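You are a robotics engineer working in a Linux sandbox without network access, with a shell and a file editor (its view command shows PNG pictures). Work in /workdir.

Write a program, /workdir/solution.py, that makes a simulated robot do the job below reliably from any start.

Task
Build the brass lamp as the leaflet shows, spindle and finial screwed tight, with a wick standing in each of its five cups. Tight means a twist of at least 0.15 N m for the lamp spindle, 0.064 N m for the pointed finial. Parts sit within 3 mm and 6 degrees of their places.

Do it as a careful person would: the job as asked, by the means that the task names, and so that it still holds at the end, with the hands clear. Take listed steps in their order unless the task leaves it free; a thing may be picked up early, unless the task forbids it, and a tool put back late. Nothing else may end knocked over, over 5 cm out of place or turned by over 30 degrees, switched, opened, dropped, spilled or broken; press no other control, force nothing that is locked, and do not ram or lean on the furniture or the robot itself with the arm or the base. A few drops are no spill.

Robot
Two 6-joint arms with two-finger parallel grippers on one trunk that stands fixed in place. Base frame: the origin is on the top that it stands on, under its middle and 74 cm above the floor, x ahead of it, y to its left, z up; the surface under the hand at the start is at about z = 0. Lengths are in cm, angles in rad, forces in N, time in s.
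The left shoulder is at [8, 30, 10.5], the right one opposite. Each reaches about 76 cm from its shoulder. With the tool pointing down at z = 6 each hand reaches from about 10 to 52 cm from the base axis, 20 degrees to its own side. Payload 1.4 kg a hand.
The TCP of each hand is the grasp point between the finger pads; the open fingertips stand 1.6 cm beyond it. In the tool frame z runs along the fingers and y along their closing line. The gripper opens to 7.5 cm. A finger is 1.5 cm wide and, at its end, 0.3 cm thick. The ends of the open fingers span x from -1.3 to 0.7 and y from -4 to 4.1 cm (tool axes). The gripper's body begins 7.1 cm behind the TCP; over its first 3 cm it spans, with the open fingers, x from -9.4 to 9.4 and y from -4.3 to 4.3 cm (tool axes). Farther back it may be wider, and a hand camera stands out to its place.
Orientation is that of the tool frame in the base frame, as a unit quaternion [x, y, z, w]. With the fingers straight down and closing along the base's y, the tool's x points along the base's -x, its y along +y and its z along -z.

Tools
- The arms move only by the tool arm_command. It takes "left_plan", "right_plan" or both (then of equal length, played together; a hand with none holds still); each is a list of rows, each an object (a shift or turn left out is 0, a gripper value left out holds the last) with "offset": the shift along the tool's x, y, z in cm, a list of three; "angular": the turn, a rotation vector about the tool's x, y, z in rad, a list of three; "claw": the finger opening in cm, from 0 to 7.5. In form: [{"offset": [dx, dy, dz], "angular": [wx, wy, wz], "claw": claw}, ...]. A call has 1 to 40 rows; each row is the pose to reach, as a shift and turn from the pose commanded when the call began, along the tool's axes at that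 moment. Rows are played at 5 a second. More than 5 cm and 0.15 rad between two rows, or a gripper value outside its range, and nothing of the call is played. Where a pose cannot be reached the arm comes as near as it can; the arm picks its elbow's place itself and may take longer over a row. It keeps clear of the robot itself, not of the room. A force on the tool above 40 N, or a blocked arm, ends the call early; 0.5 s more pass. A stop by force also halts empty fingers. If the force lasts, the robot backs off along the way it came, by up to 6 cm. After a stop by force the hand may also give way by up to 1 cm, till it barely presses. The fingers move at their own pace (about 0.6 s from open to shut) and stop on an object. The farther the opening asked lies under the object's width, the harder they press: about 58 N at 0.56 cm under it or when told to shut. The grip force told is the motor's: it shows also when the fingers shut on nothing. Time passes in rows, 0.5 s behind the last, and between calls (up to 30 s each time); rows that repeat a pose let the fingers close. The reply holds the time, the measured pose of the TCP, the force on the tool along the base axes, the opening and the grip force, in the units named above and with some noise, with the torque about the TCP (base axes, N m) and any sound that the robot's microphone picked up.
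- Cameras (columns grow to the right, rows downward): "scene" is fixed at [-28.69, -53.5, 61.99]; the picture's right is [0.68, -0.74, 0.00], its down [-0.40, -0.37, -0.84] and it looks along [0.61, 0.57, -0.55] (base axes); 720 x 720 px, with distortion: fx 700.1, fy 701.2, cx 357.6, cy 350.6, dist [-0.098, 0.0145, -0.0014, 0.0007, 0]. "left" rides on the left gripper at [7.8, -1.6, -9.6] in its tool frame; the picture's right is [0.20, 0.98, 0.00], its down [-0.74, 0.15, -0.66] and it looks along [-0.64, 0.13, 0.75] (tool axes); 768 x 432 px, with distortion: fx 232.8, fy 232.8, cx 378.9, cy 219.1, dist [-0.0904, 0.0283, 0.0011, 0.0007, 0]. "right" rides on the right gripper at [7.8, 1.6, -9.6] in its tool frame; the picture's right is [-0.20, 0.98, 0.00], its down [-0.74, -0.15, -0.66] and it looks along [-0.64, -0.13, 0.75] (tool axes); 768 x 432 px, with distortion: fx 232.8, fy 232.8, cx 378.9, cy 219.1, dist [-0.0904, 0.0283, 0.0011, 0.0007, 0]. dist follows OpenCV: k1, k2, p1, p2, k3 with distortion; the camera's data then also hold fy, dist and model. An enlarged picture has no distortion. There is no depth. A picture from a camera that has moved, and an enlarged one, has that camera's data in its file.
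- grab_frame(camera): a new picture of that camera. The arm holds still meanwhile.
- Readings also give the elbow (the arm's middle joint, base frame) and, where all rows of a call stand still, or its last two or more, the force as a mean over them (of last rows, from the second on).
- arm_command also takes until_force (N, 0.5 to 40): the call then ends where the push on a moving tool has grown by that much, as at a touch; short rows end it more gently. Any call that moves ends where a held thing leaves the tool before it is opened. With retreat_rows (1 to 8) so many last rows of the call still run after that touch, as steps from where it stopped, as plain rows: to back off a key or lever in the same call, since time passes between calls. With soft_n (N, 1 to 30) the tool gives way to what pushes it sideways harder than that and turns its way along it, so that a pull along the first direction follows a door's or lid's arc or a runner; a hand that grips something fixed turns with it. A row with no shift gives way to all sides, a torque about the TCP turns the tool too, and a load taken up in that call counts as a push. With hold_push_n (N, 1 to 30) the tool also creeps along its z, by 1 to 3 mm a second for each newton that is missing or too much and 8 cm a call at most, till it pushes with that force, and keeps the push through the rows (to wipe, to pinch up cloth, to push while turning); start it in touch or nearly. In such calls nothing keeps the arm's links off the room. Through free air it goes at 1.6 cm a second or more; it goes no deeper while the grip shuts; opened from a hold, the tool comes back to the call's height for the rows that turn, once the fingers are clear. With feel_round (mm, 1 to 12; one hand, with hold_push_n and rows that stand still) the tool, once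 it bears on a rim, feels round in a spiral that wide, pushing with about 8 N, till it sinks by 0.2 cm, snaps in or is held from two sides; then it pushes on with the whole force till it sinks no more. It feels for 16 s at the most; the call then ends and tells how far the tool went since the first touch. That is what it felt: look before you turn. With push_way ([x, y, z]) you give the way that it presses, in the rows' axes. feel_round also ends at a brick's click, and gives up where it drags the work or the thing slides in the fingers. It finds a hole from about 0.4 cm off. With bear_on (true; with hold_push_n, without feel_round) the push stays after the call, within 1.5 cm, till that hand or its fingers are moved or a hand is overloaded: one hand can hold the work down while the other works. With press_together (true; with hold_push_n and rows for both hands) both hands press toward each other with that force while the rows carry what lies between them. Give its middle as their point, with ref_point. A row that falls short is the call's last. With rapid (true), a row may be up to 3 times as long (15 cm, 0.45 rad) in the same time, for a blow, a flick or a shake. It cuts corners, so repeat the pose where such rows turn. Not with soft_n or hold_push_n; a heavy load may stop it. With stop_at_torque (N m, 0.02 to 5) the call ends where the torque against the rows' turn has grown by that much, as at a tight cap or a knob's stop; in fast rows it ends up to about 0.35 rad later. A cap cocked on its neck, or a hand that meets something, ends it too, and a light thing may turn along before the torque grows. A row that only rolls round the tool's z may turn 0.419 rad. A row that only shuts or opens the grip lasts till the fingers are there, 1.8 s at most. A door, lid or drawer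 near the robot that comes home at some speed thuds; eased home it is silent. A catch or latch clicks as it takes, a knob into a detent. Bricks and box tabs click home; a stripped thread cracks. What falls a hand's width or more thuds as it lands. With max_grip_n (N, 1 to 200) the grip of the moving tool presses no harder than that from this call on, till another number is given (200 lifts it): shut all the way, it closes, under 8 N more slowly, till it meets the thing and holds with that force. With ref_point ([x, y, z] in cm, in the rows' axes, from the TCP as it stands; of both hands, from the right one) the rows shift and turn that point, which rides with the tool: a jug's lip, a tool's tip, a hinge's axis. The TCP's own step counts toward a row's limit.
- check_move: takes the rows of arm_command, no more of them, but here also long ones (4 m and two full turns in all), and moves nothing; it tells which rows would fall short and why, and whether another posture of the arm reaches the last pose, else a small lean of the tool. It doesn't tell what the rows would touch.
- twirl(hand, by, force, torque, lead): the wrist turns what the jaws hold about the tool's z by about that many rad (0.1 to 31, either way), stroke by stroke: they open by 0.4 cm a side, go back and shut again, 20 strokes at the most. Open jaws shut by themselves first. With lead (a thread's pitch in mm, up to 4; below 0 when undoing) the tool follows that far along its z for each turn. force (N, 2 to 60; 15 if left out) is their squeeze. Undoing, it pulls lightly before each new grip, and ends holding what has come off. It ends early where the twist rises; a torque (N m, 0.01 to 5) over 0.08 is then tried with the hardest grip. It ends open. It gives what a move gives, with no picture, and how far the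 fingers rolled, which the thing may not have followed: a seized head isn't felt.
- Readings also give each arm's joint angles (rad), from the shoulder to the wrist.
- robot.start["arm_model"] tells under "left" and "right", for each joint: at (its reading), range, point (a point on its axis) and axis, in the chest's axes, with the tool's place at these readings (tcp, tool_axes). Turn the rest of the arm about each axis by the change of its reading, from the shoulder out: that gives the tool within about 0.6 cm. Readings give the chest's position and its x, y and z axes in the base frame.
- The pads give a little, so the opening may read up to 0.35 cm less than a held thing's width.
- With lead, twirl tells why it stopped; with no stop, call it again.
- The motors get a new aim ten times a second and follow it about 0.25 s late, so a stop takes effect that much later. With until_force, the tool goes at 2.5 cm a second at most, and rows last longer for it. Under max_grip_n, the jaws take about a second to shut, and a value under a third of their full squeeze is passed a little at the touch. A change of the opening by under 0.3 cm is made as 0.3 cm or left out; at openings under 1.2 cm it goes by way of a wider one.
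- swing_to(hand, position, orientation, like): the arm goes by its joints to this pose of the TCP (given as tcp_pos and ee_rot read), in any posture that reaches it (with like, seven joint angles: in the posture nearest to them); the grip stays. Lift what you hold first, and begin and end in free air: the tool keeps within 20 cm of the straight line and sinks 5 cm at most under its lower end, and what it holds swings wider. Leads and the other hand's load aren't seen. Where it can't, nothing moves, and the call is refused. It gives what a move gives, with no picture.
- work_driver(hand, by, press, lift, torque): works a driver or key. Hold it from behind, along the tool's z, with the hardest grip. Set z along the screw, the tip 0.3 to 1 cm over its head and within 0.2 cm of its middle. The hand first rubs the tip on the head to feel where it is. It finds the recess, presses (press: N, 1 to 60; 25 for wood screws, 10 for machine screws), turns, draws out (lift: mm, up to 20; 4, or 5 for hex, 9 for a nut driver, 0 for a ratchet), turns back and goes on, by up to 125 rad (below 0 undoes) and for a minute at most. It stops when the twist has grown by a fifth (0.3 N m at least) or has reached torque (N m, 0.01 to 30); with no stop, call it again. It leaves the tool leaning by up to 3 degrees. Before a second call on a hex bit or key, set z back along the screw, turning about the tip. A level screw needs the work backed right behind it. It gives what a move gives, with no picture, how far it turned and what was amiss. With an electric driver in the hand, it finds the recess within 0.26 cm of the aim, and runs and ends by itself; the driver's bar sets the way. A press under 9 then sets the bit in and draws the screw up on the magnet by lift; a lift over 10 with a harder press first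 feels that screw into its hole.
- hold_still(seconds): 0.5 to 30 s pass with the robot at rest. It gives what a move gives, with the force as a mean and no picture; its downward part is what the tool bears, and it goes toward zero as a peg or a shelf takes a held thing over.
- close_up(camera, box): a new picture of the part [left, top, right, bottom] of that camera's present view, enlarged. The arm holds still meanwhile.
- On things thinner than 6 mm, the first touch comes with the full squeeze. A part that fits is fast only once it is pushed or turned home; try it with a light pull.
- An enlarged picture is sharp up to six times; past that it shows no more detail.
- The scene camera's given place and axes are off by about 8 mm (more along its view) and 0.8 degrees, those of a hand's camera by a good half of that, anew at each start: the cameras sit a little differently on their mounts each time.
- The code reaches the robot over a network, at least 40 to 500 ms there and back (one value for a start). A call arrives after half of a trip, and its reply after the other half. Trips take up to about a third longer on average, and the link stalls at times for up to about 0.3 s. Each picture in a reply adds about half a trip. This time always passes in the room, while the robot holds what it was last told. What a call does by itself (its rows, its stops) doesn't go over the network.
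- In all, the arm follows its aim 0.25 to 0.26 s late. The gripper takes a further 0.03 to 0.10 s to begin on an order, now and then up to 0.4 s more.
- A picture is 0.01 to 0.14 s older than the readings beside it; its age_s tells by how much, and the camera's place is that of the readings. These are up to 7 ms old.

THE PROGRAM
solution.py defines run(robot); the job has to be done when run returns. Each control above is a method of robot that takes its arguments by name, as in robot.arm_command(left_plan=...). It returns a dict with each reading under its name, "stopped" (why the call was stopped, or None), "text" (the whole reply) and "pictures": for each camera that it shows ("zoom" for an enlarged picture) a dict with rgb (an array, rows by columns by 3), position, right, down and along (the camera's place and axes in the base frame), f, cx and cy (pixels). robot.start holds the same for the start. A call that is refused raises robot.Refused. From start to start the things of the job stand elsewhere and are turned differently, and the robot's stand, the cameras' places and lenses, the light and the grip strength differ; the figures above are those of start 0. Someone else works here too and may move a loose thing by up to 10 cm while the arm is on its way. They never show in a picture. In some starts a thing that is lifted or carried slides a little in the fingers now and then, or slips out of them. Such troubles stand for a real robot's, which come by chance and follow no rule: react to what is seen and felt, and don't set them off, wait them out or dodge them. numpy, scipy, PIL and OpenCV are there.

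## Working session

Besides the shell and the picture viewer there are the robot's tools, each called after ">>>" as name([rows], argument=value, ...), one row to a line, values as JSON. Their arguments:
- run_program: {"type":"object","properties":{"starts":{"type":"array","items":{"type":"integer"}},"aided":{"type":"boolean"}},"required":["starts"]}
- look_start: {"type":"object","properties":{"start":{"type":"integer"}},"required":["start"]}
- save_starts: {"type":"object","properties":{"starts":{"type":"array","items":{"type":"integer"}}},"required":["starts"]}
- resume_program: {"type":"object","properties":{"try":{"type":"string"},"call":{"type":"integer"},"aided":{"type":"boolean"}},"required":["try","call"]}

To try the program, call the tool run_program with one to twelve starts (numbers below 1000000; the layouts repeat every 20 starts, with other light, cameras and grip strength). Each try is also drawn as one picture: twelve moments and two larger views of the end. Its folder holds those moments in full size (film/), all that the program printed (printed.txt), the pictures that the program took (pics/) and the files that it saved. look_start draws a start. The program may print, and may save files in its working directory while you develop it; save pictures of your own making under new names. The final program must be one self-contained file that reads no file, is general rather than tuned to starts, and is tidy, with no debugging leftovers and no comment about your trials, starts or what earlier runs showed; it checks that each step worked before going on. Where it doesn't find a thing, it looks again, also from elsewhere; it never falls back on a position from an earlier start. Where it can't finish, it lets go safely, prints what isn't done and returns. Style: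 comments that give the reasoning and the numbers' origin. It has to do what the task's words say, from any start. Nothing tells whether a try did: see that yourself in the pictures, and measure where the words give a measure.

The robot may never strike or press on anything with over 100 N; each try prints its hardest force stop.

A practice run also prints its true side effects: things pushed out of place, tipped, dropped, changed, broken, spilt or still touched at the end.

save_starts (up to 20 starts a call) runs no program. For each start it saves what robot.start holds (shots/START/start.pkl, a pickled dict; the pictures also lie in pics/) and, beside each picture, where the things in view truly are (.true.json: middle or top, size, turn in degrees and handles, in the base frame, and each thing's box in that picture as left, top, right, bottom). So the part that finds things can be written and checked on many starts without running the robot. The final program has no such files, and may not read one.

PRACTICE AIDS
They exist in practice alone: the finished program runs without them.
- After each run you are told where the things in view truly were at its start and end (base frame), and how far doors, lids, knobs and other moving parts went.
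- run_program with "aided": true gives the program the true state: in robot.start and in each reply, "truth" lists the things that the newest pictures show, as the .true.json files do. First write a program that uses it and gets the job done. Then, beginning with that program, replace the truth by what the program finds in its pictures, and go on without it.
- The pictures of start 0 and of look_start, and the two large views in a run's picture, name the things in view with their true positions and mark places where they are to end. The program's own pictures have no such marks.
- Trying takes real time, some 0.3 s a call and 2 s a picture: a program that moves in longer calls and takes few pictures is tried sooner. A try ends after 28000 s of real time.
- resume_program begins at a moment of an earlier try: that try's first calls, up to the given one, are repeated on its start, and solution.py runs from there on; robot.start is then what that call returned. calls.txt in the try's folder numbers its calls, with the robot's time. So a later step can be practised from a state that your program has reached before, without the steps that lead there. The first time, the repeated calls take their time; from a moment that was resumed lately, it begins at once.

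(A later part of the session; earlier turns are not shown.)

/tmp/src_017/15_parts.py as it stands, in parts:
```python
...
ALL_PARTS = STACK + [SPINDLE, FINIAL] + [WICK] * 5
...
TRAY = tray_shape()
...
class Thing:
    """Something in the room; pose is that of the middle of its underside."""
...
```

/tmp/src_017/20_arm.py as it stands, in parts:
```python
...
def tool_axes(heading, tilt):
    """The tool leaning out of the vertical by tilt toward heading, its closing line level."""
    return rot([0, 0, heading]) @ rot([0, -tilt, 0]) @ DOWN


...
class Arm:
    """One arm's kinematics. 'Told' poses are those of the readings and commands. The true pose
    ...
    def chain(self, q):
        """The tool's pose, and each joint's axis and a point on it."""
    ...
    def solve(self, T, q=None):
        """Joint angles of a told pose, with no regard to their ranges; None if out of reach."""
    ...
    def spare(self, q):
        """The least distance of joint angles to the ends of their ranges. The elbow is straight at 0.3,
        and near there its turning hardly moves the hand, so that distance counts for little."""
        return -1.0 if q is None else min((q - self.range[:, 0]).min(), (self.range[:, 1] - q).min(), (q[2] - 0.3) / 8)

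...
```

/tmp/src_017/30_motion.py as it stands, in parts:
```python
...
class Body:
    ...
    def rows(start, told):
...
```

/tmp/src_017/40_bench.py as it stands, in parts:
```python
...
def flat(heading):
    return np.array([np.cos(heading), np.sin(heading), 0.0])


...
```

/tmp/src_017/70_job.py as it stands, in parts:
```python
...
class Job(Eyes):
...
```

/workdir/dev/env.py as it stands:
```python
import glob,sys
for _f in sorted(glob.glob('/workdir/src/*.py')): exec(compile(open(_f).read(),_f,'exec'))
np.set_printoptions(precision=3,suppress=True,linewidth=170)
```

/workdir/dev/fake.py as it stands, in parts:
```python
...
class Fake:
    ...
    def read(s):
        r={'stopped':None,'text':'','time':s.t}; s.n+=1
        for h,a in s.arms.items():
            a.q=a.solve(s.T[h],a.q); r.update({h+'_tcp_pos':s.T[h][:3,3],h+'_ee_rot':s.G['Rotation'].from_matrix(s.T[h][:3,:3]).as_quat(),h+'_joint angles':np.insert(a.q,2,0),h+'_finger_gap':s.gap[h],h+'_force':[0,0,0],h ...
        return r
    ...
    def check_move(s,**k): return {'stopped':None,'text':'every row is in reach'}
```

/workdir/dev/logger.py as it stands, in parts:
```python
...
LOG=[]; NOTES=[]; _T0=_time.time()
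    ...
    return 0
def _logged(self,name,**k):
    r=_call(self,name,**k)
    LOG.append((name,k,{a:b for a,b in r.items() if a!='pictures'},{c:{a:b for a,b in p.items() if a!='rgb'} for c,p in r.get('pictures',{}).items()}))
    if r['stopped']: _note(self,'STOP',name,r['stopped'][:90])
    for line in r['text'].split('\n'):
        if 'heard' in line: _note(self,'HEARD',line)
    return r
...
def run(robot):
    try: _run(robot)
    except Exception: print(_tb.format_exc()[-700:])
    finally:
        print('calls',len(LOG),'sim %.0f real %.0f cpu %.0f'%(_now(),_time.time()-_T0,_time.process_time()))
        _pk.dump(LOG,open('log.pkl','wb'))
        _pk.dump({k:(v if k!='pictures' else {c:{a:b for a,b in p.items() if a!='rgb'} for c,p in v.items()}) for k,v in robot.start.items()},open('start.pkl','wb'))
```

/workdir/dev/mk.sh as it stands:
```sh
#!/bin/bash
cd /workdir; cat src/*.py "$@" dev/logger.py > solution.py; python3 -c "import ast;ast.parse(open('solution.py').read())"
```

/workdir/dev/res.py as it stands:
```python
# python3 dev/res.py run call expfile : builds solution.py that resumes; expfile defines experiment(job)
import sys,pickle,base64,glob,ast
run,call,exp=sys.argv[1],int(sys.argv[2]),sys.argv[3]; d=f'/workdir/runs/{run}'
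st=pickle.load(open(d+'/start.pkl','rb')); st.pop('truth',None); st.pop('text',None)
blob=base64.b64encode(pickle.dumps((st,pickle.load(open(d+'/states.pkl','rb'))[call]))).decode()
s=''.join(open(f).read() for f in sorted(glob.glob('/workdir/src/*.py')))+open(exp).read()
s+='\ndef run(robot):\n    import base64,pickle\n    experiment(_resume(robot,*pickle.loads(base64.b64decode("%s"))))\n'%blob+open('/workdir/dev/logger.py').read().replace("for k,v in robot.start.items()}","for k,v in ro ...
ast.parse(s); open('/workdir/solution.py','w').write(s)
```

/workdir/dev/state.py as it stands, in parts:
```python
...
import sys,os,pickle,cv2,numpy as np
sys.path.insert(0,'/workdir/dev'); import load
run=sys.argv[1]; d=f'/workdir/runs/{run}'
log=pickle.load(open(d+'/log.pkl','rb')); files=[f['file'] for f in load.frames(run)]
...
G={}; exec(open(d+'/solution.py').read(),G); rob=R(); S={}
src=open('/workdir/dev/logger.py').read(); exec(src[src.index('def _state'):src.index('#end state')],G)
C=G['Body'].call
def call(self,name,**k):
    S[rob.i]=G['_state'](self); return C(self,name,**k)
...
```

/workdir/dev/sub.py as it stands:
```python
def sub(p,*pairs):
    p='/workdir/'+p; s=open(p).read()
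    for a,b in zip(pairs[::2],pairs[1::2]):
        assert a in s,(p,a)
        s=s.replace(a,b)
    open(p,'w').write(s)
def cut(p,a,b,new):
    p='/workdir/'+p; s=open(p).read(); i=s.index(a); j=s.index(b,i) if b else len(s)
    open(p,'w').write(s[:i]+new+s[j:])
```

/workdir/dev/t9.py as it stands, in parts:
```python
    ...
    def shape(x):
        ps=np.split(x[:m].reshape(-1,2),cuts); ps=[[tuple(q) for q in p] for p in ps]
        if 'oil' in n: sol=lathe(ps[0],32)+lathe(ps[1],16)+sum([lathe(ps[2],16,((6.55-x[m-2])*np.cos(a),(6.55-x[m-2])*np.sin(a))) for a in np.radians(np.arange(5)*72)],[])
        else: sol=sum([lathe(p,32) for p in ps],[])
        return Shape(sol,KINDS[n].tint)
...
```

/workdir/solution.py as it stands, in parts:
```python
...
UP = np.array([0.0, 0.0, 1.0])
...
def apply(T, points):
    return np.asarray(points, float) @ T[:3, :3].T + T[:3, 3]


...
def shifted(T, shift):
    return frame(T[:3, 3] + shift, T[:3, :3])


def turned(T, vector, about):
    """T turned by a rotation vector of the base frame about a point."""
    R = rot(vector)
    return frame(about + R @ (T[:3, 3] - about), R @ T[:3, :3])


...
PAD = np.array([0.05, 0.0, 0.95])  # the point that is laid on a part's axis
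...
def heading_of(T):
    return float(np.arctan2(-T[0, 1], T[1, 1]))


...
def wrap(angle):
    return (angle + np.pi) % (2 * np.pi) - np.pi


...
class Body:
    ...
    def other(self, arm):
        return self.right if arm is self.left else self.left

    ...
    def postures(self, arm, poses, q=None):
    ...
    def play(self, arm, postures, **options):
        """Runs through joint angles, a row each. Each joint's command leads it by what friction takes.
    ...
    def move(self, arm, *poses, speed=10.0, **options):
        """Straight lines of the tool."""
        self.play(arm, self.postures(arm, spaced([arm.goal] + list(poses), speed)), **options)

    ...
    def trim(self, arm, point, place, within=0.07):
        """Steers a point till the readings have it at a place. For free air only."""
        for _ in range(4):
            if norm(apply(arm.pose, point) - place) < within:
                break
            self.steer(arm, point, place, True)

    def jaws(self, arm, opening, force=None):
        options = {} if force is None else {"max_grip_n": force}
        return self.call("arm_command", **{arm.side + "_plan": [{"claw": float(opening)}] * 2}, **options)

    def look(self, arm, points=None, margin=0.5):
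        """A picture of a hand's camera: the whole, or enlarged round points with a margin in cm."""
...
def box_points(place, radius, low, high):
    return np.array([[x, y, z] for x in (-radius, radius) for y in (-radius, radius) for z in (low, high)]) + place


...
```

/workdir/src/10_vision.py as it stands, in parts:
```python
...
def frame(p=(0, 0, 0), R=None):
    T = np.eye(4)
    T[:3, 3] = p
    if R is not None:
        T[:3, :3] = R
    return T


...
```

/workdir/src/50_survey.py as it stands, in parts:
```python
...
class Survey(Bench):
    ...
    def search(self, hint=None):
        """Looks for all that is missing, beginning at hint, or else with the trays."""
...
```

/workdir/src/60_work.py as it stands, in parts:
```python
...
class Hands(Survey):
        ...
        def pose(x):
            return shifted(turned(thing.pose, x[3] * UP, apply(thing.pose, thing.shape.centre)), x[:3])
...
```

```bash
cd /workdir; python3 - <<'EOF'
import sys; sys.path.insert(0,'/workdir/dev')
from sub import sub
sub('dev/logger.py',"def _logged(self,name,**k):\n","""STATES={}
def _state(j):
    th=lambda t:t and (t.shape.name,t.pose.copy())
    return dict(arms={a.side:dict(errors=a.errors,meant=a.meant,aim=a.aim,bias=a.bias,watching=a.watching,held=th(a.held)) for a in(j.left,j.right)},
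        foot=j.foot,leaflet=j.leaflet,trays=[t.pose for t in j.trays],loose=[th(t) for t in j.loose],built=[th(t) for t in j.built],worker=j.worker and j.worker.side)
#end state
def _resume(robot,start,s):
    class P:
        Refused=robot.Refused
        def __getattr__(self,n): return getattr(robot,n)
    p=P(); p.start=start
    for c,q in start['pictures'].items(): q['rgb']=np.zeros((432,768,3),np.uint8)
    j=Job(p); K={k.name:k for k in ALL_PARTS}; th=lambda t:t and Thing(K[t[0]],t[1])
    for a in(j.left,j.right):
        a.__dict__.update(s['arms'][a.side]); a.held=th(a.held)
    j.foot,j.leaflet=s['foot'],s['leaflet']; j.trays=[Thing(TRAY,T) for T in s['trays']]; j.loose=[th(t) for t in s['loose']]; j.built=[th(t) for t in s['built']]
    j.worker=s['worker'] and getattr(j,s['worker'])
    j.call('hold_still',seconds=0.5)
    return j
def _logged(self,name,**k):
    STATES[len(LOG)]=_state(self)
""","        _pk.dump(LOG,open('log.pkl','wb'))\n","        _pk.dump(LOG,open('log.pkl','wb')); _pk.dump(STATES,open('states.pkl','wb'))\n")
EOF
export OMP_NUM_THREADS=1; time python3 dev/state.py 017_start27 | tail -3
python3 - <<'EOF'
import pickle
L=pickle.load(open('/workdir/runs/017_start27/log.pkl','rb'))
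last=None
for i in range(555,985):
    T={t['name']:t for t in L[i][2].get('truth') or []}
    s=[(n[:6],T[n]['yaw'],T[n]['centre']) if n in T else None for n in('lamp foot','five-cup oil dish','lamp spindle','pointed finial')]
    if s!=last and any(s): print(i+1,s); last=s
EOF
```

```text
1206 2103s DONE
calls 1206 sim 2103 real 118 cpu 117
017_start27 1206 1206
556 [('lamp f', 171.0, [25.6, -0.1, 9.2]), ('five-c', -37.0, [25.9, 0.4, 16.3]), ('lamp s', 80.0, [25.6, -0.1, 19.9]), ('pointe', 84.0, [31.5, -15.8, 2.4])]
557 [('lamp f', 171.0, [25.6, -0.1, 9.2]), ('five-c', -37.0, [25.9, 0.4, 16.3]), ('lamp s', 35.0, [25.6, -0.1, 19.9]), ('pointe', 84.0, [31.5, -15.8, 2.4])]
574 [('lamp f', 171.0, [25.6, -0.1, 9.2]), ('five-c', -37.0, [25.9, 0.4, 16.3]), ('lamp s', -81.0, [25.6, -0.1, 19.8]), ('pointe', 84.0, [31.5, -15.8, 2.4])]
576 [('lamp f', 171.0, [25.6, -0.1, 9.2]), ('five-c', -37.0, [25.9, 0.4, 16.3]), ('lamp s', -80.0, [25.6, -0.1, 19.8]), ('pointe', 84.0, [31.5, -15.8, 2.4])]
578 [('lamp f', 171.0, [25.6, -0.1, 9.2]), ('five-c', -37.0, [25.9, 0.4, 16.3]), ('lamp s', 160.0, [25.6, -0.1, 19.8]), ('pointe', 84.0, [31.5, -15.8, 2.4])]
582 [('lamp f', 171.0, [25.6, -0.1, 9.2]), ('five-c', -37.0, [25.9, 0.4, 16.3]), ('lamp s', 40.0, [25.6, -0.1, 19.8]), ('pointe', 84.0, [31.5, -15.8, 2.4])]
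586 [('lamp f', 171.0, [25.6, -0.1, 9.2]), ('five-c', -37.0, [25.9, 0.4, 16.3]), ('lamp s', -80.0, [25.6, -0.1, 19.7]), ('pointe', 84.0, [31.5, -15.8, 2.4])]
590 [('lamp f', 171.0, [25.6, -0.1, 9.2]), ('five-c', -37.0, [25.9, 0.4, 16.3]), ('lamp s', 162.0, [25.6, -0.1, 19.7]), ('pointe', 84.0, [31.5, -15.8, 2.4])]
595 [('lamp f', 171.0, [25.6, -0.1, 9.2]), ('five-c', -37.0, [25.9, 0.4, 16.3]), ('lamp s', 39.0, [25.6, -0.1, 19.6]), ('pointe', 84.0, [31.5, -15.8, 2.4])]
600 [('lamp f', 171.0, [25.6, -0.1, 9.2]), ('five-c', -37.0, [25.9, 0.4, 16.3]), ('lamp s', -81.0, [25.6, -0.1, 19.6]), ('pointe', 84.0, [31.5, -15.8, 2.4])]
604 [('lamp f', 171.0, [25.6, -0.1, 9.2]), ('five-c', -37.0, [25.9, 0.4, 16.3]), ('lamp s', 161.0, [25.6, -0.1, 19.5]), ('pointe', 84.0, [31.5, -15.8, 2.4])]
608 [('lamp f', 171.0, [25.6, -0.1, 9.2]), ('five-c', -37.0, [25.9, 0.4, 16.3]), ('lamp s', 40.0, [25.6, -0.1, 19.5]), ('pointe', 84.0, [31.5, -15.8, 2.4])]
614 [('lamp f', 171.0, [25.6, -0.1, 9.2]), ('five-c', -37.0, [25.9, 0.4, 16.3]), ('lamp s', -81.0, [25.6, -0.1, 19.5]), ('pointe', 84.0, [31.5, -15.8, 2.4])]
618 [('lamp f', 171.0, [25.6, -0.1, 9.2]), ('five-c', -37.0, [25.9, 0.4, 16.3]), ('lamp s', 160.0, [25.6, -0.1, 19.4]), ('pointe', 84.0, [31.5, -15.8, 2.4])]
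622 [('lamp f', 171.0, [25.6, -0.1, 9.2]), ('five-c', -37.0, [25.9, 0.4, 16.3]), ('lamp s', 39.0, [25.6, -0.1, 19.4]), ('pointe', 84.0, [31.5, -15.8, 2.4])]
627 [('lamp f', 171.0, [25.6, -0.1, 9.2]), ('five-c', -37.0, [25.9, 0.4, 16.3]), ('lamp s', -80.0, [25.6, -0.1, 19.3]), ('pointe', 84.0, [31.5, -15.8, 2.4])]
629 [('lamp f', 171.0, [25.6, -0.1, 9.2]), ('five-c', -37.0, [25.9, 0.4, 16.3]), ('lamp s', -79.0, [25.6, -0.1, 19.3]), ('pointe', 84.0, [31.5, -15.8, 2.4])]
632 [('lamp f', 171.0, [25.6, -0.1, 9.2]), ('five-c', -37.0, [25.9, 0.4, 16.3]), ('lamp s', 161.0, [25.6, -0.1, 19.3]), ('pointe', 84.0, [31.5, -15.8, 2.4])]
634 [('lamp f', 171.0, [25.6, -0.1, 9.2]), ('five-c', -37.0, [25.9, 0.4, 16.3]), ('lamp s', 162.0, [25.6, -0.1, 19.3]), ('pointe', 84.0, [31.5, -15.8, 2.4])]
636 [('lamp f', 171.0, [25.6, -0.1, 9.2]), ('five-c', -37.0, [25.9, 0.4, 16.3]), ('lamp s', 39.0, [25.6, -0.1, 19.3]), ('pointe', 84.0, [31.5, -15.8, 2.4])]
640 [('lamp f', 171.0, [25.6, -0.1, 9.2]), ('five-c', -37.0, [25.9, 0.4, 16.3]), ('lamp s', 40.0, [25.6, -0.1, 19.3]), ('pointe', 84.0, [31.5, -15.8, 2.4])]
641 [('lamp f', 171.0, [25.6, -0.1, 9.2]), ('five-c', -37.0, [25.9, 0.4, 16.3]), ('lamp s', -82.0, [25.6, -0.1, 19.2]), ('pointe', 84.0, [31.5, -15.8, 2.4])]
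645 [('lamp f', 171.0, [25.6, -0.1, 9.2]), ('five-c', -37.0, [25.9, 0.4, 16.3]), ('lamp s', 155.0, [25.6, -0.1, 19.2]), ('pointe', 84.0, [31.5, -15.8, 2.4])]
646 [('lamp f', 171.0, [25.6, -0.1, 9.2]), ('five-c', -37.0, [25.9, 0.4, 16.3]), ('lamp s', 154.0, [25.6, -0.1, 19.2]), ('pointe', 84.0, [31.5, -15.8, 2.4])]
649 [('lamp f', 171.0, [25.6, -0.1, 9.2]), ('five-c', -38.0, [25.9, 0.4, 16.3]), ('lamp s', 79.0, [25.6, -0.1, 19.1]), ('pointe', 84.0, [31.5, -15.8, 2.4])]
654 [('lamp f', 171.0, [25.6, -0.1, 9.2]), ('five-c', -38.0, [25.9, 0.4, 16.3]), ('lamp s', 65.0, [25.6, -0.1, 19.1]), ('pointe', 84.0, [31.5, -15.8, 2.4])]
659 [('lamp f', 170.0, [25.6, -0.1, 9.2]), ('five-c', -40.0, [25.9, 0.3, 16.3]), ('lamp s', 60.0, [25.6, -0.1, 19.1]), ('pointe', 84.0, [31.5, -15.8, 2.4])]
663 [('lamp f', 170.0, [25.6, -0.1, 9.2]), ('five-c', -40.0, [25.9, 0.3, 16.3]), ('lamp s', 57.0, [25.6, -0.1, 19.1]), ('pointe', 84.0, [31.5, -15.8, 2.4])]
668 [('lamp f', 170.0, [25.6, -0.1, 9.2]), ('five-c', -41.0, [25.9, 0.3, 16.3]), ('lamp s', 57.0, [25.6, -0.1, 19.1]), ('pointe', 84.0, [31.5, -15.8, 2.4])]
672 [('lamp f', 170.0, [25.6, -0.1, 9.2]), ('five-c', -42.0, [25.9, 0.3, 16.3]), ('lamp s', 50.0, [25.6, -0.1, 19.1]), ('pointe', 84.0, [31.5, -15.8, 2.4])]
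681 [('lamp f', 168.0, [25.4, -0.3, 9.2]), ('five-c', -45.0, [25.8, 0.1, 16.3]), ('lamp s', 42.0, [25.4, -0.3, 19.1]), ('pointe', 84.0, [31.5, -15.8, 2.4])]
682 [('lamp f', 168.0, [25.5, -0.3, 9.2]), ('five-c', -45.0, [25.8, 0.1, 16.3]), ('lamp s', 42.0, [25.4, -0.3, 19.1]), ('pointe', 84.0, [31.5, -15.8, 2.4])]
685 [('lamp f', 168.0, [25.4, -0.3, 9.2]), ('five-c', -45.0, [25.8, 0.1, 16.3]), ('lamp s', 42.0, [25.4, -0.3, 19.1]), ('pointe', 84.0, [31.5, -15.8, 2.4])]
686 [('lamp f', 167.0, [25.4, -0.3, 9.2]), ('five-c', -47.0, [25.7, 0.1, 16.3]), ('lamp s', 40.0, [25.4, -0.3, 19.1]), ('pointe', 84.0, [31.5, -15.8, 2.4])]
712 [('lamp f', 167.0, [25.4, -0.3, 9.2]), ('five-c', -48.0, [25.7, 0.1, 16.3]), ('lamp s', 40.0, [25.4, -0.3, 19.1]), ('pointe', 84.0, [31.5, -15.8, 2.4])]
716 [('lamp f', 167.0, [25.4, -0.3, 9.2]), ('five-c', -48.0, [25.7, 0.1, 16.3]), ('lamp s', 39.0, [25.4, -0.3, 19.1]), ('pointe', 84.0, [31.5, -15.8, 2.4])]
729 [('lamp f', 167.0, [25.4, -0.3, 9.2]), ('five-c', -49.0, [25.7, 0.1, 16.3]), ('lamp s', 39.0, [25.4, -0.3, 19.1]), ('pointe', 84.0, [31.5, -15.8, 2.4])]
734 [('lamp f', 167.0, [25.4, -0.3, 9.2]), ('five-c', -49.0, [25.7, 0.1, 16.3]), ('lamp s', 38.0, [25.4, -0.3, 19.1]), ('pointe', 84.0, [31.5, -15.8, 2.4])]
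738 [('lamp f', 167.0, [25.4, -0.3, 9.2]), ('five-c', -49.0, [25.7, 0.1, 16.3]), ('lamp s', 38.0, [25.3, -0.3, 19.1]), ('pointe', 84.0, [31.5, -15.8, 2.4])]
739 [('lamp f', 167.0, [25.4, -0.3, 9.2]), ('five-c', -49.0, [25.7, 0.1, 16.3]), ('lamp s', 38.0, [25.4, -0.3, 19.1]), ('pointe', 84.0, [31.5, -15.8, 2.4])]
743 [('lamp f', 167.0, [25.3, -0.3, 9.2]), ('five-c', -49.0, [25.7, 0.1, 16.3]), ('lamp s', 38.0, [25.3, -0.3, 19.1]), ('pointe', 84.0, [31.5, -15.8, 2.4])]
744 [('lamp f', 167.0, [25.3, -0.3, 9.2]), ('five-c', -50.0, [25.7, 0.1, 16.3]), ('lamp s', 38.0, [25.3, -0.3, 19.1]), ('pointe', 84.0, [31.5, -15.8, 2.4])]
745 [('lamp f', 167.0, [25.3, -0.3, 9.2]), ('five-c', -49.0, [25.7, 0.1, 16.3]), ('lamp s', 38.0, [25.3, -0.3, 19.1]), ('pointe', 84.0, [31.5, -15.8, 2.4])]
747 [('lamp f', 167.0, [25.3, -0.3, 9.2]), ('five-c', -50.0, [25.7, 0.1, 16.3]), ('lamp s', 38.0, [25.3, -0.3, 19.1]), ('pointe', 84.0, [31.5, -15.8, 2.4])]
751 [('lamp f', 167.0, [25.3, -0.3, 9.2]), ('five-c', -50.0, [25.7, 0.1, 16.3]), ('lamp s', 37.0, [25.3, -0.3, 19.1]), ('pointe', 84.0, [31.5, -15.8, 2.4])]
759 [('lamp f', 167.0, [25.3, -0.3, 9.2]), ('five-c', -51.0, [25.7, 0.1, 16.3]), ('lamp s', 37.0, [25.3, -0.3, 19.1]), ('pointe', 84.0, [31.5, -15.8, 2.4])]
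764 [('lamp f', 167.0, [25.3, -0.3, 9.2]), ('five-c', -50.0, [25.7, 0.1, 16.3]), ('lamp s', 37.0, [25.3, -0.3, 19.1]), ('pointe', 84.0, [31.5, -15.8, 2.4])]
765 [('lamp f', 166.0, [25.3, -0.3, 9.2]), ('five-c', -51.0, [25.7, 0.0, 16.3]), ('lamp s', 36.0, [25.3, -0.3, 19.1]), ('pointe', 84.0, [31.5, -15.8, 2.4])]
770 [('lamp f', 166.0, [25.3, -0.3, 9.2]), ('five-c', -52.0, [25.7, 0.0, 16.3]), ('lamp s', 35.0, [25.3, -0.3, 19.1]), ('pointe', 84.0, [31.5, -15.8, 2.4])]
778 [('lamp f', 166.0, [25.3, -0.3, 9.2]), ('five-c', -53.0, [25.7, 0.0, 16.3]), ('lamp s', 34.0, [25.3, -0.3, 19.1]), ('pointe', 84.0, [31.5, -15.8, 2.4])]
798 [('lamp f', 166.0, [25.3, -0.3, 9.2]), ('five-c', -53.0, [25.7, 0.0, 16.3]), ('lamp s', 34.0, [25.3, -0.3, 19.1]), ('pointe', 84.0, [31.5, -15.8, 7.5])]
800 [('lamp f', 166.0, [25.3, -0.3, 9.2]), ('five-c', -53.0, [25.7, 0.0, 16.3]), ('lamp s', 34.0, [25.3, -0.3, 19.1]), ('pointe', 84.0, [31.5, -15.8, 7.6])]
801 [('lamp f', 166.0, [25.3, -0.3, 9.2]), ('five-c', -53.0, [25.7, 0.0, 16.3]), ('lamp s', 34.0, [25.3, -0.3, 19.1]), ('pointe', 113.0, [25.3, 0.0, 26.4])]
803 [('lamp f', 166.0, [25.3, -0.3, 9.2]), ('five-c', -53.0, [25.7, 0.0, 16.3]), ('lamp s', 34.0, [25.3, -0.3, 19.1]), ('pointe', 112.0, [25.2, -0.5, 24.3])]
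806 [('lamp f', 166.0, [25.3, -0.3, 9.2]), ('five-c', -53.0, [25.7, 0.0, 16.3]), ('lamp s', 34.0, [25.3, -0.3, 19.1]), ('pointe', 113.0, [25.3, -0.4, 23.9])]
807 [('lamp f', 166.0, [25.3, -0.3, 9.2]), ('five-c', -53.0, [25.7, 0.0, 16.3]), ('lamp s', 34.0, [25.3, -0.3, 19.1]), ('pointe', 113.0, [25.4, -0.3, 23.9])]
809 [('lamp f', 166.0, [25.3, -0.3, 9.2]), ('five-c', -53.0, [25.7, 0.0, 16.3]), ('lamp s', 34.0, [25.3, -0.3, 19.1]), ('pointe', 113.0, [25.3, -0.2, 23.8])]
812 [('lamp f', 166.0, [25.3, -0.3, 9.2]), ('five-c', -53.0, [25.7, 0.0, 16.3]), ('lamp s', 34.0, [25.3, -0.3, 19.1]), ('pointe', 113.0, [25.3, -0.3, 23.5])]
813 [('lamp f', 166.0, [25.3, -0.3, 9.2]), ('five-c', -53.0, [25.7, 0.0, 16.3]), ('lamp s', 34.0, [25.3, -0.3, 19.1]), ('pointe', 113.0, [25.4, -0.2, 23.3])]
814 [('lamp f', 166.0, [25.3, -0.3, 9.2]), ('five-c', -53.0, [25.7, 0.0, 16.3]), ('lamp s', 34.0, [25.3, -0.3, 19.1]), ('pointe', 112.0, [25.4, -0.3, 23.1])]
815 [('lamp f', 166.0, [25.3, -0.3, 9.2]), ('five-c', -53.0, [25.7, 0.0, 16.3]), ('lamp s', 34.0, [25.3, -0.3, 19.1]), ('pointe', 112.0, [25.3, -0.3, 23.0])]
819 [('lamp f', 166.0, [25.3, -0.3, 9.2]), ('five-c', -53.0, [25.7, 0.1, 16.3]), ('lamp s', 34.0, [25.3, -0.3, 19.1]), ('pointe', 67.0, [25.4, -0.3, 23.0])]
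820 [('lamp f', 166.0, [25.3, -0.3, 9.2]), ('five-c', -53.0, [25.7, 0.0, 16.3]), ('lamp s', 34.0, [25.3, -0.3, 19.1]), ('pointe', 67.0, [25.3, -0.3, 23.0])]
838 [('lamp f', 166.0, [25.3, -0.3, 9.2]), ('five-c', -53.0, [25.7, 0.1, 16.3]), ('lamp s', 34.0, [25.3, -0.3, 19.1]), ('pointe', -53.0, [25.3, -0.3, 23.0])]
839 [('lamp f', 166.0, [25.3, -0.3, 9.2]), ('five-c', -53.0, [25.7, 0.0, 16.3]), ('lamp s', 34.0, [25.3, -0.3, 19.1]), ('pointe', -53.0, [25.3, -0.3, 23.0])]
842 [('lamp f', 166.0, [25.3, -0.3, 9.2]), ('five-c', -53.0, [25.7, 0.0, 16.3]), ('lamp s', 34.0, [25.3, -0.3, 19.1]), ('pointe', -170.0, [25.3, -0.3, 22.9])]
846 [('lamp f', 166.0, [25.3, -0.3, 9.2]), ('five-c', -53.0, [25.7, 0.0, 16.3]), ('lamp s', 34.0, [25.3, -0.3, 19.1]), ('pointe', 74.0, [25.3, -0.3, 22.9])]
850 [('lamp f', 166.0, [25.3, -0.3, 9.2]), ('five-c', -53.0, [25.7, 0.1, 16.3]), ('lamp s', 34.0, [25.3, -0.3, 19.1]), ('pointe', -45.0, [25.3, -0.3, 22.9])]
852 [('lamp f', 166.0, [25.3, -0.3, 9.2]), ('five-c', -53.0, [25.7, 0.1, 16.3]), ('lamp s', 34.0, [25.3, -0.3, 19.1]), ('pointe', -44.0, [25.3, -0.3, 22.9])]
854 [('lamp f', 166.0, [25.3, -0.3, 9.2]), ('five-c', -53.0, [25.7, 0.1, 16.3]), ('lamp s', 34.0, [25.3, -0.3, 19.1]), ('pointe', -165.0, [25.3, -0.3, 22.8])]
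856 [('lamp f', 166.0, [25.3, -0.3, 9.2]), ('five-c', -53.0, [25.7, 0.1, 16.3]), ('lamp s', 34.0, [25.3, -0.3, 19.1]), ('pointe', -164.0, [25.3, -0.3, 22.8])]
858 [('lamp f', 166.0, [25.3, -0.3, 9.2]), ('five-c', -53.0, [25.7, 0.1, 16.3]), ('lamp s', 34.0, [25.3, -0.3, 19.1]), ('pointe', 76.0, [25.3, -0.3, 22.8])]
861 [('lamp f', 166.0, [25.3, -0.3, 9.2]), ('five-c', -53.0, [25.7, 0.1, 16.3]), ('lamp s', 34.0, [25.3, -0.3, 19.1]), ('pointe', 77.0, [25.3, -0.3, 22.8])]
863 [('lamp f', 166.0, [25.3, -0.3, 9.2]), ('five-c', -53.0, [25.7, 0.1, 16.3]), ('lamp s', 34.0, [25.3, -0.3, 19.1]), ('pointe', -42.0, [25.3, -0.3, 22.8])]
865 [('lamp f', 166.0, [25.3, -0.3, 9.2]), ('five-c', -53.0, [25.7, 0.1, 16.3]), ('lamp s', 34.0, [25.3, -0.3, 19.1]), ('pointe', -40.0, [25.3, -0.3, 22.8])]
867 [('lamp f', 166.0, [25.3, -0.3, 9.2]), ('five-c', -53.0, [25.7, 0.1, 16.3]), ('lamp s', 34.0, [25.3, -0.3, 19.1]), ('pointe', -160.0, [25.3, -0.3, 22.7])]
869 [('lamp f', 166.0, [25.3, -0.3, 9.2]), ('five-c', -53.0, [25.7, 0.1, 16.3]), ('lamp s', 34.0, [25.3, -0.3, 19.1]), ('pointe', -158.0, [25.3, -0.3, 22.7])]
871 [('lamp f', 166.0, [25.3, -0.3, 9.2]), ('five-c', -53.0, [25.7, 0.1, 16.3]), ('lamp s', 34.0, [25.3, -0.3, 19.1]), ('pointe', -159.0, [25.3, -0.3, 22.7])]
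872 [('lamp f', 166.0, [25.3, -0.3, 9.2]), ('five-c', -53.0, [25.7, 0.1, 16.3]), ('lamp s', 34.0, [25.3, -0.3, 19.1]), ('pointe', 79.0, [25.3, -0.3, 22.7])]
874 [('lamp f', 166.0, [25.3, -0.3, 9.2]), ('five-c', -53.0, [25.7, 0.1, 16.3]), ('lamp s', 34.0, [25.3, -0.3, 19.1]), ('pointe', 80.0, [25.3, -0.3, 22.7])]
876 [('lamp f', 166.0, [25.3, -0.3, 9.2]), ('five-c', -53.0, [25.7, 0.1, 16.3]), ('lamp s', 34.0, [25.3, -0.3, 19.1]), ('pointe', -38.0, [25.3, -0.3, 22.7])]
880 [('lamp f', 166.0, [25.3, -0.3, 9.2]), ('five-c', -53.0, [25.7, 0.1, 16.3]), ('lamp s', 34.0, [25.3, -0.3, 19.1]), ('pointe', -157.0, [25.3, -0.3, 22.6])]
882 [('lamp f', 166.0, [25.3, -0.3, 9.2]), ('five-c', -53.0, [25.7, 0.1, 16.3]), ('lamp s', 34.0, [25.3, -0.3, 19.1]), ('pointe', -155.0, [25.3, -0.3, 22.6])]
888 [('lamp f', 166.0, [25.3, -0.3, 9.2]), ('five-c', -53.0, [25.7, 0.1, 16.3]), ('lamp s', 34.0, [25.3, -0.3, 19.1]), ('pointe', 86.0, [25.3, -0.3, 22.6])]
893 [('lamp f', 166.0, [25.3, -0.3, 9.2]), ('five-c', -53.0, [25.7, 0.1, 16.3]), ('lamp s', 34.0, [25.3, -0.3, 19.1]), ('pointe', -34.0, [25.3, -0.3, 22.6])]
897 [('lamp f', 166.0, [25.3, -0.3, 9.2]), ('five-c', -53.0, [25.7, 0.1, 16.3]), ('lamp s', 34.0, [25.3, -0.3, 19.1]), ('pointe', -152.0, [25.3, -0.3, 22.5])]
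899 [('lamp f', 166.0, [25.3, -0.3, 9.2]), ('five-c', -53.0, [25.7, 0.1, 16.3]), ('lamp s', 34.0, [25.3, -0.3, 19.1]), ('pointe', -151.0, [25.3, -0.3, 22.5])]
902 [('lamp f', 166.0, [25.3, -0.3, 9.2]), ('five-c', -53.0, [25.7, 0.1, 16.3]), ('lamp s', 34.0, [25.3, -0.3, 19.1]), ('pointe', 90.0, [25.3, -0.3, 22.5])]
904 [('lamp f', 166.0, [25.3, -0.3, 9.2]), ('five-c', -53.0, [25.7, 0.1, 16.3]), ('lamp s', 34.0, [25.3, -0.3, 19.1]), ('pointe', 91.0, [25.3, -0.3, 22.5])]
906 [('lamp f', 166.0, [25.3, -0.3, 9.2]), ('five-c', -53.0, [25.7, 0.1, 16.3]), ('lamp s', 34.0, [25.3, -0.3, 19.1]), ('pointe', -29.0, [25.3, -0.3, 22.5])]
908 [('lamp f', 166.0, [25.3, -0.3, 9.2]), ('five-c', -53.0, [25.7, 0.1, 16.3]), ('lamp s', 34.0, [25.3, -0.3, 19.1]), ('pointe', -27.0, [25.3, -0.3, 22.5])]
911 [('lamp f', 166.0, [25.3, -0.3, 9.2]), ('five-c', -53.0, [25.7, 0.1, 16.3]), ('lamp s', 34.0, [25.3, -0.3, 19.1]), ('pointe', -146.0, [25.3, -0.3, 22.4])]
914 [('lamp f', 166.0, [25.3, -0.3, 9.2]), ('five-c', -53.0, [25.7, 0.1, 16.3]), ('lamp s', 34.0, [25.3, -0.3, 19.1]), ('pointe', -144.0, [25.3, -0.3, 22.4])]
917 [('lamp f', 166.0, [25.3, -0.3, 9.2]), ('five-c', -53.0, [25.7, 0.1, 16.3]), ('lamp s', 34.0, [25.3, -0.3, 19.1]), ('pointe', 112.0, [25.3, -0.3, 22.4])]
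935 [('lamp f', 166.0, [25.3, -0.3, 9.2]), ('five-c', -53.0, [25.7, 0.1, 16.3]), ('lamp s', 34.0, [25.3, -0.3, 19.1]), ('pointe', 111.0, [25.3, -0.3, 22.4])]
936 [('lamp f', 166.0, [25.3, -0.3, 9.2]), ('five-c', -53.0, [25.7, 0.1, 16.3]), ('lamp s', 34.0, [25.3, -0.3, 19.1]), ('pointe', 112.0, [25.3, -0.3, 22.4])]
939 [('lamp f', 166.0, [25.3, -0.3, 9.2]), ('five-c', -53.0, [25.7, 0.1, 16.3]), ('lamp s', 34.0, [25.3, -0.3, 19.1]), ('pointe', 111.0, [25.3, -0.3, 22.4])]
971 [('lamp f', 166.0, [25.3, -0.3, 9.2]), ('five-c', -54.0, [25.7, 0.1, 16.3]), ('lamp s', 34.0, [25.3, -0.3, 19.1]), ('pointe', 111.0, [25.3, -0.3, 22.4])]
972 [('lamp f', 166.0, [25.3, -0.3, 9.2]), ('five-c', -54.0, [25.7, 0.0, 16.3]), ('lamp s', 34.0, [25.3, -0.3, 19.1]), ('pointe', 111.0, [25.3, -0.3, 22.4])]
976 [('lamp f', 166.0, [25.3, -0.3, 9.2]), ('five-c', -54.0, [25.7, 0.0, 16.3]), ('lamp s', 33.0, [25.3, -0.3, 19.1]), ('pointe', 111.0, [25.3, -0.3, 22.4])]
real	1m58.536s
user	1m57.156s
sys	0m0.590s
```

```bash
cd /workdir; cat > /tmp/x1.py <<'EOF'
def experiment(j):
    arm=j.worker; G=arm.goal; pad=apply(G,PAD); low=heading_of(G); high=low+2.2; mid=low+1.1
    def at(h,dz=0): return shifted(turned(G,(h-low)*UP,pad),dz*UP)
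    def yaws():
        r=LOG[-1][2]; T={t['name']:t['yaw'] for t in r.get('truth') or []}
        return [T.get(n) for n in('lamp foot','five-cup oil dish','lamp spindle')]
    def stroke(a,b,grip,torque,rate=0.1):
        arm.bias=np.zeros(6); h0=a+wrap(heading_of(arm.goal)-a)
        j.move(arm,*[at(h,-0.05) for h in np.linspace(h0,a,12)[1:]]); j.trim(arm,PAD,pad-.05*UP,0.15); j.jaws(arm,0,grip); t0=arm.torque[2]
        P=j.postures(arm,[at(h,-0.05) for h in np.arange(a,b,-rate)[1:]]); why=None
        try: j.play(arm,P,**({'stop_at_torque':torque} if torque else {}))
        except Stopped as e: why=str(e)
        r=LOG[-1][2]
        print(grip,torque,rate,'turned %.0f of %.0f'%(np.degrees(wrap(a-heading_of(arm.pose))),np.degrees(a-b)),'tz %.2f -> %.2f'%(t0,arm.torque[2]),arm.force,r['right_grasp_force'],yaws(),why)
        if why: print('    ',' | '.join(l for l in r['text'].split('\n') if not l.startswith(('left_','right_','time','chest','truth','right joints')))[:300])
        j.jaws(arm,3.6)
    j.look(j.other(arm),box_points(pad,6,-4,1)); print(yaws())
    stroke(high,low,7,0.06); stroke(mid+.5,mid-.5,30,0.1); stroke(mid+.5,mid-.5,30,0.06,0.05)
    stroke(high,low,14,0.08); stroke(high,low,14,0.08)
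    for grip,t in ((30,.15),(30,.15),(30,.2),(30,.2),(40,.2),(40,.2),(40,.25),(40,.25)): stroke(mid+.5,mid-.5,grip,t,0.04)
EOF
cp solution.py /tmp/solution_017.py; python3 dev/res.py 017_start27 637 /tmp/x1.py; ls runs
```

```text
002_start1
003_start3
004_start3
005_start3
006_start3
007_start3
008_start3
009_start3
010_start3
011_start3
012_start3
013_start0
013_start10
013_start12
013_start14
013_start15
013_start16
013_start18
013_start19
013_start2
013_start5
013_start6
013_start8
014_start1
014_start13
014_start15
014_start18
014_start4
014_start6
015_start0
015_start10
015_start13
015_start3
016_start3
017_start20
017_start21
017_start22
017_start23
017_start24
017_start25
017_start26
017_start27
```

>>> resume_program(try="017_start27", call=637, aided=true)

```text
start 27: the program ran to its end; ended at 1079 s after 64 calls; force stops 0; side effects: none; picture: runs/018_start27/film.png
truly, at the start (base frame, cm): lamp foot middle [25.6, -0.1, 9.2], turned 171.0 degrees; drip dish middle [36.1, 31.6, 1.2], turned -98.0 degrees; bell piece middle [24.2, 18.7, 1.5], turned -98.0 degrees; vase piece middle [36.0, 16.5, 2.0], turned -98.0 degrees; fluted ball middle [25.6, 34.6, 1.4], turned -98.0 degrees; wide ring middle [25.1, 26.6, 1.0], turned -98.0 degrees; lotus piece middle [32.3, 22.4, 1.5], turned -98.0 degrees; five-cup oil dish middle [33.6, -30.4, 1.1], turned -96.0 degrees; ghee wick middle [24.5, -13.6, 1.9], turned 84.0 degrees; ghee wick middle [24.0, -18.6, 1.9], turned 84.0 degrees; ghee wick middle [23.5, -23.6, 1.9], turned 84.0 degrees; ghee wick middle [22.5, -33.5, 1.9], turned 84.0 degrees; lamp spindle middle [38.0, -16.4, 2.6], turned 84.0 degrees; pointed finial middle [31.5, -15.8, 2.4], turned 84.0 degrees;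 red tray middle [31.2, 25.8, 0.6], turned -98.0 degrees; red tray middle [30.7, -24.3, 0.6], turned -96.0 degrees
truly, at the end (base frame, cm): lamp foot middle [25.6, -0.1, 9.2], turned 171.0 degrees; drip dish middle [25.6, -0.1, 4.0], turned -159.0 degrees; bell piece middle [25.6, -0.1, 5.9], turned -86.0 degrees; vase piece middle [25.6, 0.0, 8.6], turned -128.0 degrees; fluted ball middle [25.6, 0.0, 11.2], turned 166.0 degrees; wide ring middle [25.6, -0.1, 12.8], turned -156.0 degrees; lotus piece middle [25.7, -0.1, 14.5], turned -140.0 degrees; five-cup oil dish middle [25.9, 0.4, 16.3], turned -38.0 degrees; ghee wick middle [24.5, -13.6, 1.9], turned 84.0 degrees; ghee wick middle [22.6, -33.5, 1.9], turned 84.0 degrees; lamp spindle middle [25.6, -0.1, 19.1], turned 65.0 degrees; pointed finial middle [31.5, -15.8, 2.4], turned 84.0 degrees; red tray middle [30.7, -24.3, 0.6], turned -96.0 degrees; red tray middle [31.2, 25.8, 0.6], turned -98.0 degrees; lamp leaflet middle [59.8, 9.1, 13.3], turned -96.0 degrees
04 turned 2 of 57 tz -0.02 -> -0.24 [-1.6 -0.9 -0.1] 29.1 [171.0, -38.0, 71.0] stopped in row 3 (right hand): the torque grew by the amount asked; the commanded pose is now the measured one
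     stopped in row 3 (right hand): the torque grew by the amount asked; the commanded pose is now the measured one
44 1052s STOP arm_command stopped in row 3 (right hand): the torque grew by the amount asked; the commanded pose is 
30 0.2 0.04 turned 2 of 57 tz -0.02 -> -0.20 [-1.8 -1.7  0.3] 27.5 [171.0, -38.0, 70.0] stopped in row 3 (right hand): the torque grew by the amount asked; the commanded pose is now the measured one
     stopped in row 3 (right hand): the torque grew by the amount asked; the commanded pose is now the measured one
49 1059s STOP arm_command stopped in row 3 (right hand): the torque grew by the amount asked; the commanded pose is 
40 0.2 0.04 turned 3 of 57 tz 0.04 -> -0.22 [-2.2 -1.3  0.5] 39.5 [171.0, -38.0, 67.0] stopped in row 3 (right hand): the torque grew by the amount asked; the commanded pose is now the measured one
     stopped in row 3 (right hand): the torque grew by the amount asked; the commanded pose is now the measured one
54 1065s STOP arm_command stopped in row 4 (right hand): the torque grew by the amount asked; the commanded pose is 
40 0.2 0.04 turned 4 of 57 tz -0.06 -> -0.11 [-0.5  0.2 -1.7] 39.1 [171.0, -38.0, 67.0] stopped in row 4 (right hand): the torque grew by the amount asked; the commanded pose is now the measured one
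     stopped in row 4 (right hand): the torque grew by the amount asked; the commanded pose is now the measured one
59 1072s STOP arm_command stopped in row 3 (right hand): the torque grew by the amount asked; the commanded pose is 
40 0.25 0.04 turned 3 of 57 tz 0.03 -> -0.12 [-2.2 -1.5  0.1] 39.2 [171.0, -38.0, 66.0] stopped in row 3 (right hand): the torque grew by the amount asked; the commanded pose is now the measured one
     stopped in row 3 (right hand): the torque grew by the amount asked; the commanded pose is now the measured one
63 1078s STOP arm_command stopped in row 4 (right hand): the torque grew by the amount asked; the commanded pose is 
40 0.25 0.04 turned 5 of 57 tz -0.05 -> -0.24 [-2.1 -1.6 -2. ] 39.0 [171.0, -38.0, 65.0] stopped in row 4 (right hand): the torque grew by the amount asked; the commanded pose is now the measured one
     stopped in row 4 (right hand): the torque grew by the amount asked; the commanded pose is now the measured one
calls 64 sim 1079 real 1567 cpu 2
```

```bash
cd /workdir; grep -v "^    \|STOP" runs/018_start27/printed.txt | cut -c1-130
```

```text
[171.0, -37.0, 39.0]
7 0.06 0.1 turned 120 of 126 tz 0.02 -> 0.02 [ 0.2 -0.9  0.1] 4.3 [171.0, -37.0, -75.0] None
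30 0.1 0.1 turned 51 of 57 tz 0.00 -> 0.06 [ 4.1  1.1 -7.3] 28.1 [171.0, -37.0, -127.0] None
30 0.06 0.05 turned 54 of 57 tz 0.00 -> 0.01 [ 2.3 -0.7  0.7] 28.6 [171.0, -37.0, 178.0] None
14 0.08 0.1 turned 97 of 126 tz -0.01 -> -0.17 [-0.7  2.1  1.3] 14.5 [171.0, -37.0, 83.0] stopped in row 18 (right hand): the torq
14 0.08 0.1 turned -0 of 126 tz 0.01 -> -0.10 [-3.   0.8  0.8] 11.7 [171.0, -37.0, 83.0] stopped in row 3 (right hand): the torque
30 0.15 0.04 turned 4 of 57 tz 0.01 -> 0.02 [-0.3 -1.4  0.8] 29.7 [171.0, -37.0, 78.0] stopped in row 3 (right hand): the torque g
30 0.15 0.04 turned 4 of 57 tz 0.04 -> -0.09 [-1.9 -1.9 -0.4] 28.5 [171.0, -38.0, 73.0] stopped in row 3 (right hand): the torque 
30 0.2 0.04 turned 2 of 57 tz -0.02 -> -0.24 [-1.6 -0.9 -0.1] 29.1 [171.0, -38.0, 71.0] stopped in row 3 (right hand): the torque 
30 0.2 0.04 turned 2 of 57 tz -0.02 -> -0.20 [-1.8 -1.7  0.3] 27.5 [171.0, -38.0, 70.0] stopped in row 3 (right hand): the torque 
40 0.2 0.04 turned 3 of 57 tz 0.04 -> -0.22 [-2.2 -1.3  0.5] 39.5 [171.0, -38.0, 67.0] stopped in row 3 (right hand): the torque g
40 0.2 0.04 turned 4 of 57 tz -0.06 -> -0.11 [-0.5  0.2 -1.7] 39.1 [171.0, -38.0, 67.0] stopped in row 4 (right hand): the torque 
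40 0.25 0.04 turned 3 of 57 tz 0.03 -> -0.12 [-2.2 -1.5  0.1] 39.2 [171.0, -38.0, 66.0] stopped in row 3 (right hand): the torque 
40 0.25 0.04 turned 5 of 57 tz -0.05 -> -0.24 [-2.1 -1.6 -2. ] 39.0 [171.0, -38.0, 65.0] stopped in row 4 (right hand): the torque
calls 64 sim 1079 real 1567 cpu 2
```

```bash
cd /workdir; python3 - <<'EOF'
import pickle,glob,collections,re
seen=collections.Counter(); ex={}
for f in glob.glob('runs/017*/log.pkl'):
    for l in pickle.load(open(f,'rb')):
        t=l[2]['text']
        if l[0]=='check_move' or 'out of reach' in t:
            t=' | '.join(x for x in t.split('\n') if not x.startswith(('left_','right_','time','chest','truth','right joints','left joints')))
            k=re.sub(r'[-\d., \[\]]+','#',t); seen[k]+=1; ex[k]=t
for k,n in seen.most_common(14): print(n,ex[k][:520])
EOF
python3 - <<'EOF'
exec(open('/workdir/dev/env.py').read())
import pickle
s=pickle.load(open('/workdir/shots/0/start.pkl','rb')); a=Arm('right',s); print(a.range,a.at,a.points,a.axes,a.home,sep='\n')
EOF
```

```text
588 every row is in reach
53 left hand would fall short: row 5 (row 5: the arm would meet the robot's body; short by 0.4 cm and 0.0 rad; no clear posture reaches the last pose from here; it does with the tool turned by [-0.07, 0.244, 0.0] rad about the base axes)
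10 left hand would fall short: row 9, 10 (row 9: the arm would meet the other arm; short by 1.7 cm and 0.052 rad; no clear posture reaches the last pose from here; it does with the tool turned by [-0.227, 0.017, -0.122] rad about the base axes)
7 left hand out of reach, approached as far as the arm can: row 1 (row 1: the arm would meet the robot's body; short by 0.3 cm and 0.0 rad) | stops so far: 1, the hardest at 52 N
1 right hand would fall short: row 24 (row 24: the arm would meet the other arm; short by 4.1 cm and 0.087 rad; another posture of the arm reaches the last pose)
1 right hand out of reach, approached as far as the arm can: row 22 (row 22: the arm would meet the other arm; short by 0.4 cm and 0.017 rad)
[[-2.583  3.019]
 [-1.536  2.059]
 [ 0.035  3.054]
 [-1.536  1.536]
 [ 0.185  2.957]
 [-2.059  2.059]]
[0.004 0.433 1.272 1.429 1.561 0.012]
[[  6.02 -29.99   6.42]
 [  8.02 -29.98  10.51]
 [ 19.09 -29.93  34.48]
 [ 44.18 -29.82  37.14]
 [ 48.18 -29.81  29.77]
 [ 44.26 -29.79  26.21]]
[[ 0.     0.     1.   ]
 [-0.004  1.     0.   ]
 [-0.004  1.     0.   ]
 [-0.004  1.     0.   ]
 [-1.    -0.004 -0.007]
 [ 0.007  0.01  -1.   ]]
[[ -1.      0.008   0.007  39.95 ]
 [  0.008   1.      0.01  -29.63 ]
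 [ -0.007   0.01   -1.     13.08 ]
 [  0.      0.      0.      1.   ]]
```

```bash
cd /workdir; cat > /tmp/x2.py <<'EOF'
def run(robot):
    import pickle,re
    j=Job(robot); R=np.random.default_rng(1); out=[]
    for n in range(700):
        arm=(j.left,j.right)[n%2]; s=arm.sign
        yaw=-s*R.uniform(-0.6,1.9)
        safe=np.array([yaw*0.5,-0.3,1.9,0.2,np.pi/2,0])
        for _ in range(200):
            r=R.uniform(3,16); p=arm.base+r*flat(yaw+R.normal(0,.3))+R.uniform(2,22)*UP
            q=arm.solve(frame(p,tool_axes(yaw+R.normal(0,.7),R.uniform(-.3,.95))))
            if arm.spare(q)>0.02: break
        else: continue
        Q=list(np.linspace(arm.at,safe,3)[1:])+[safe+w*(q-safe) for w in 1-np.linspace(1,0,39)[1:]**1.5]
        t=robot.check_move(**{arm.side+'_plan':j.rows(arm.aim,[arm.chain(x)[0] for x in Q])})['text']
        m=re.search(r'\(row (\d+): ([^;]*); short by ([\d.]+)',t)
        out.append((arm.side,np.array(Q),(int(m[1]),m[2],float(m[3])) if m else None))
    pickle.dump(out,open('scan.pkl','wb'))
EOF
dev/mk.sh /tmp/x2.py
```

```text
(no output)
```

>>> run_program(starts=[0], aided=true)

```text
start 0: the program ran to its end; ended at 91 s after 700 calls; force stops 0; side effects: none; picture: runs/019_start0/film.png
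truly, at the start (base frame, cm): lamp foot middle [27.5, 1.4, 9.2], turned 82.0 degrees; drip dish middle [36.7, 34.6, 1.2], turned -95.0 degrees; bell piece middle [25.4, 21.2, 1.5], turned -95.0 degrees; vase piece middle [37.3, 19.6, 2.0], turned -95.0 degrees; fluted ball middle [26.1, 37.2, 1.4], turned -95.0 degrees; wide ring middle [25.9, 29.2, 1.0], turned -95.0 degrees; lotus piece middle [33.3, 25.3, 1.5], turned -95.0 degrees; five-cup oil dish middle [34.9, -27.2, 1.1], turned -85.0 degrees; ghee wick middle [22.9, -12.3, 1.9], turned 95.0 degrees; ghee wick middle [23.4, -17.3, 1.9], turned 95.0 degrees; ghee wick middle [24.2, -27.2, 1.9], turned 95.0 degrees; ghee wick middle [24.6, -32.2, 1.9], turned 95.0 degrees; lamp spindle middle [36.7, -12.7, 2.6], turned 95.0 degrees; pointed finial middle [30.2, -13.2, 2.4], turned 95.0 degrees; red tray middle [32.1, 28.6, 0.6], turned -95.0 degrees; red tray middle [30.9, -21.7, 0.6], turned -85.0 degrees
truly, at the end (base frame, cm): lamp foot middle [27.5, 1.4, 9.2], turned 82.0 degrees; drip dish middle [36.7, 34.6, 1.2], turned -95.0 degrees; bell piece middle [25.4, 21.2, 1.5], turned -95.0 degrees; vase piece middle [37.3, 19.6, 2.0], turned -95.0 degrees; fluted ball middle [26.1, 37.2, 1.4], turned -95.0 degrees; wide ring middle [25.9, 29.2, 1.0], turned -95.0 degrees; lotus piece middle [33.3, 25.3, 1.5], turned -95.0 degrees; five-cup oil dish middle [34.9, -27.2, 1.1], turned -85.0 degrees; ghee wick middle [22.9, -12.3, 1.9], turned 95.0 degrees; ghee wick middle [23.4, -17.3, 1.9], turned 95.0 degrees; ghee wick middle [24.2, -27.2, 1.9], turned 95.0 degrees; ghee wick middle [24.6, -32.2, 1.9], turned 95.0 degrees; lamp spindle middle [36.7, -12.7, 2.6], turned 95.0 degrees; pointed finial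 middle [30.2, -13.2, 2.4], turned 95.0 degrees; red tray middle [32.1, 28.6, 0.6], turned -95.0 degrees; red tray middle [30.9, -21.7, 0.6], turned -85.0 degrees
calls 0 sim 0 real 124 cpu 6
```

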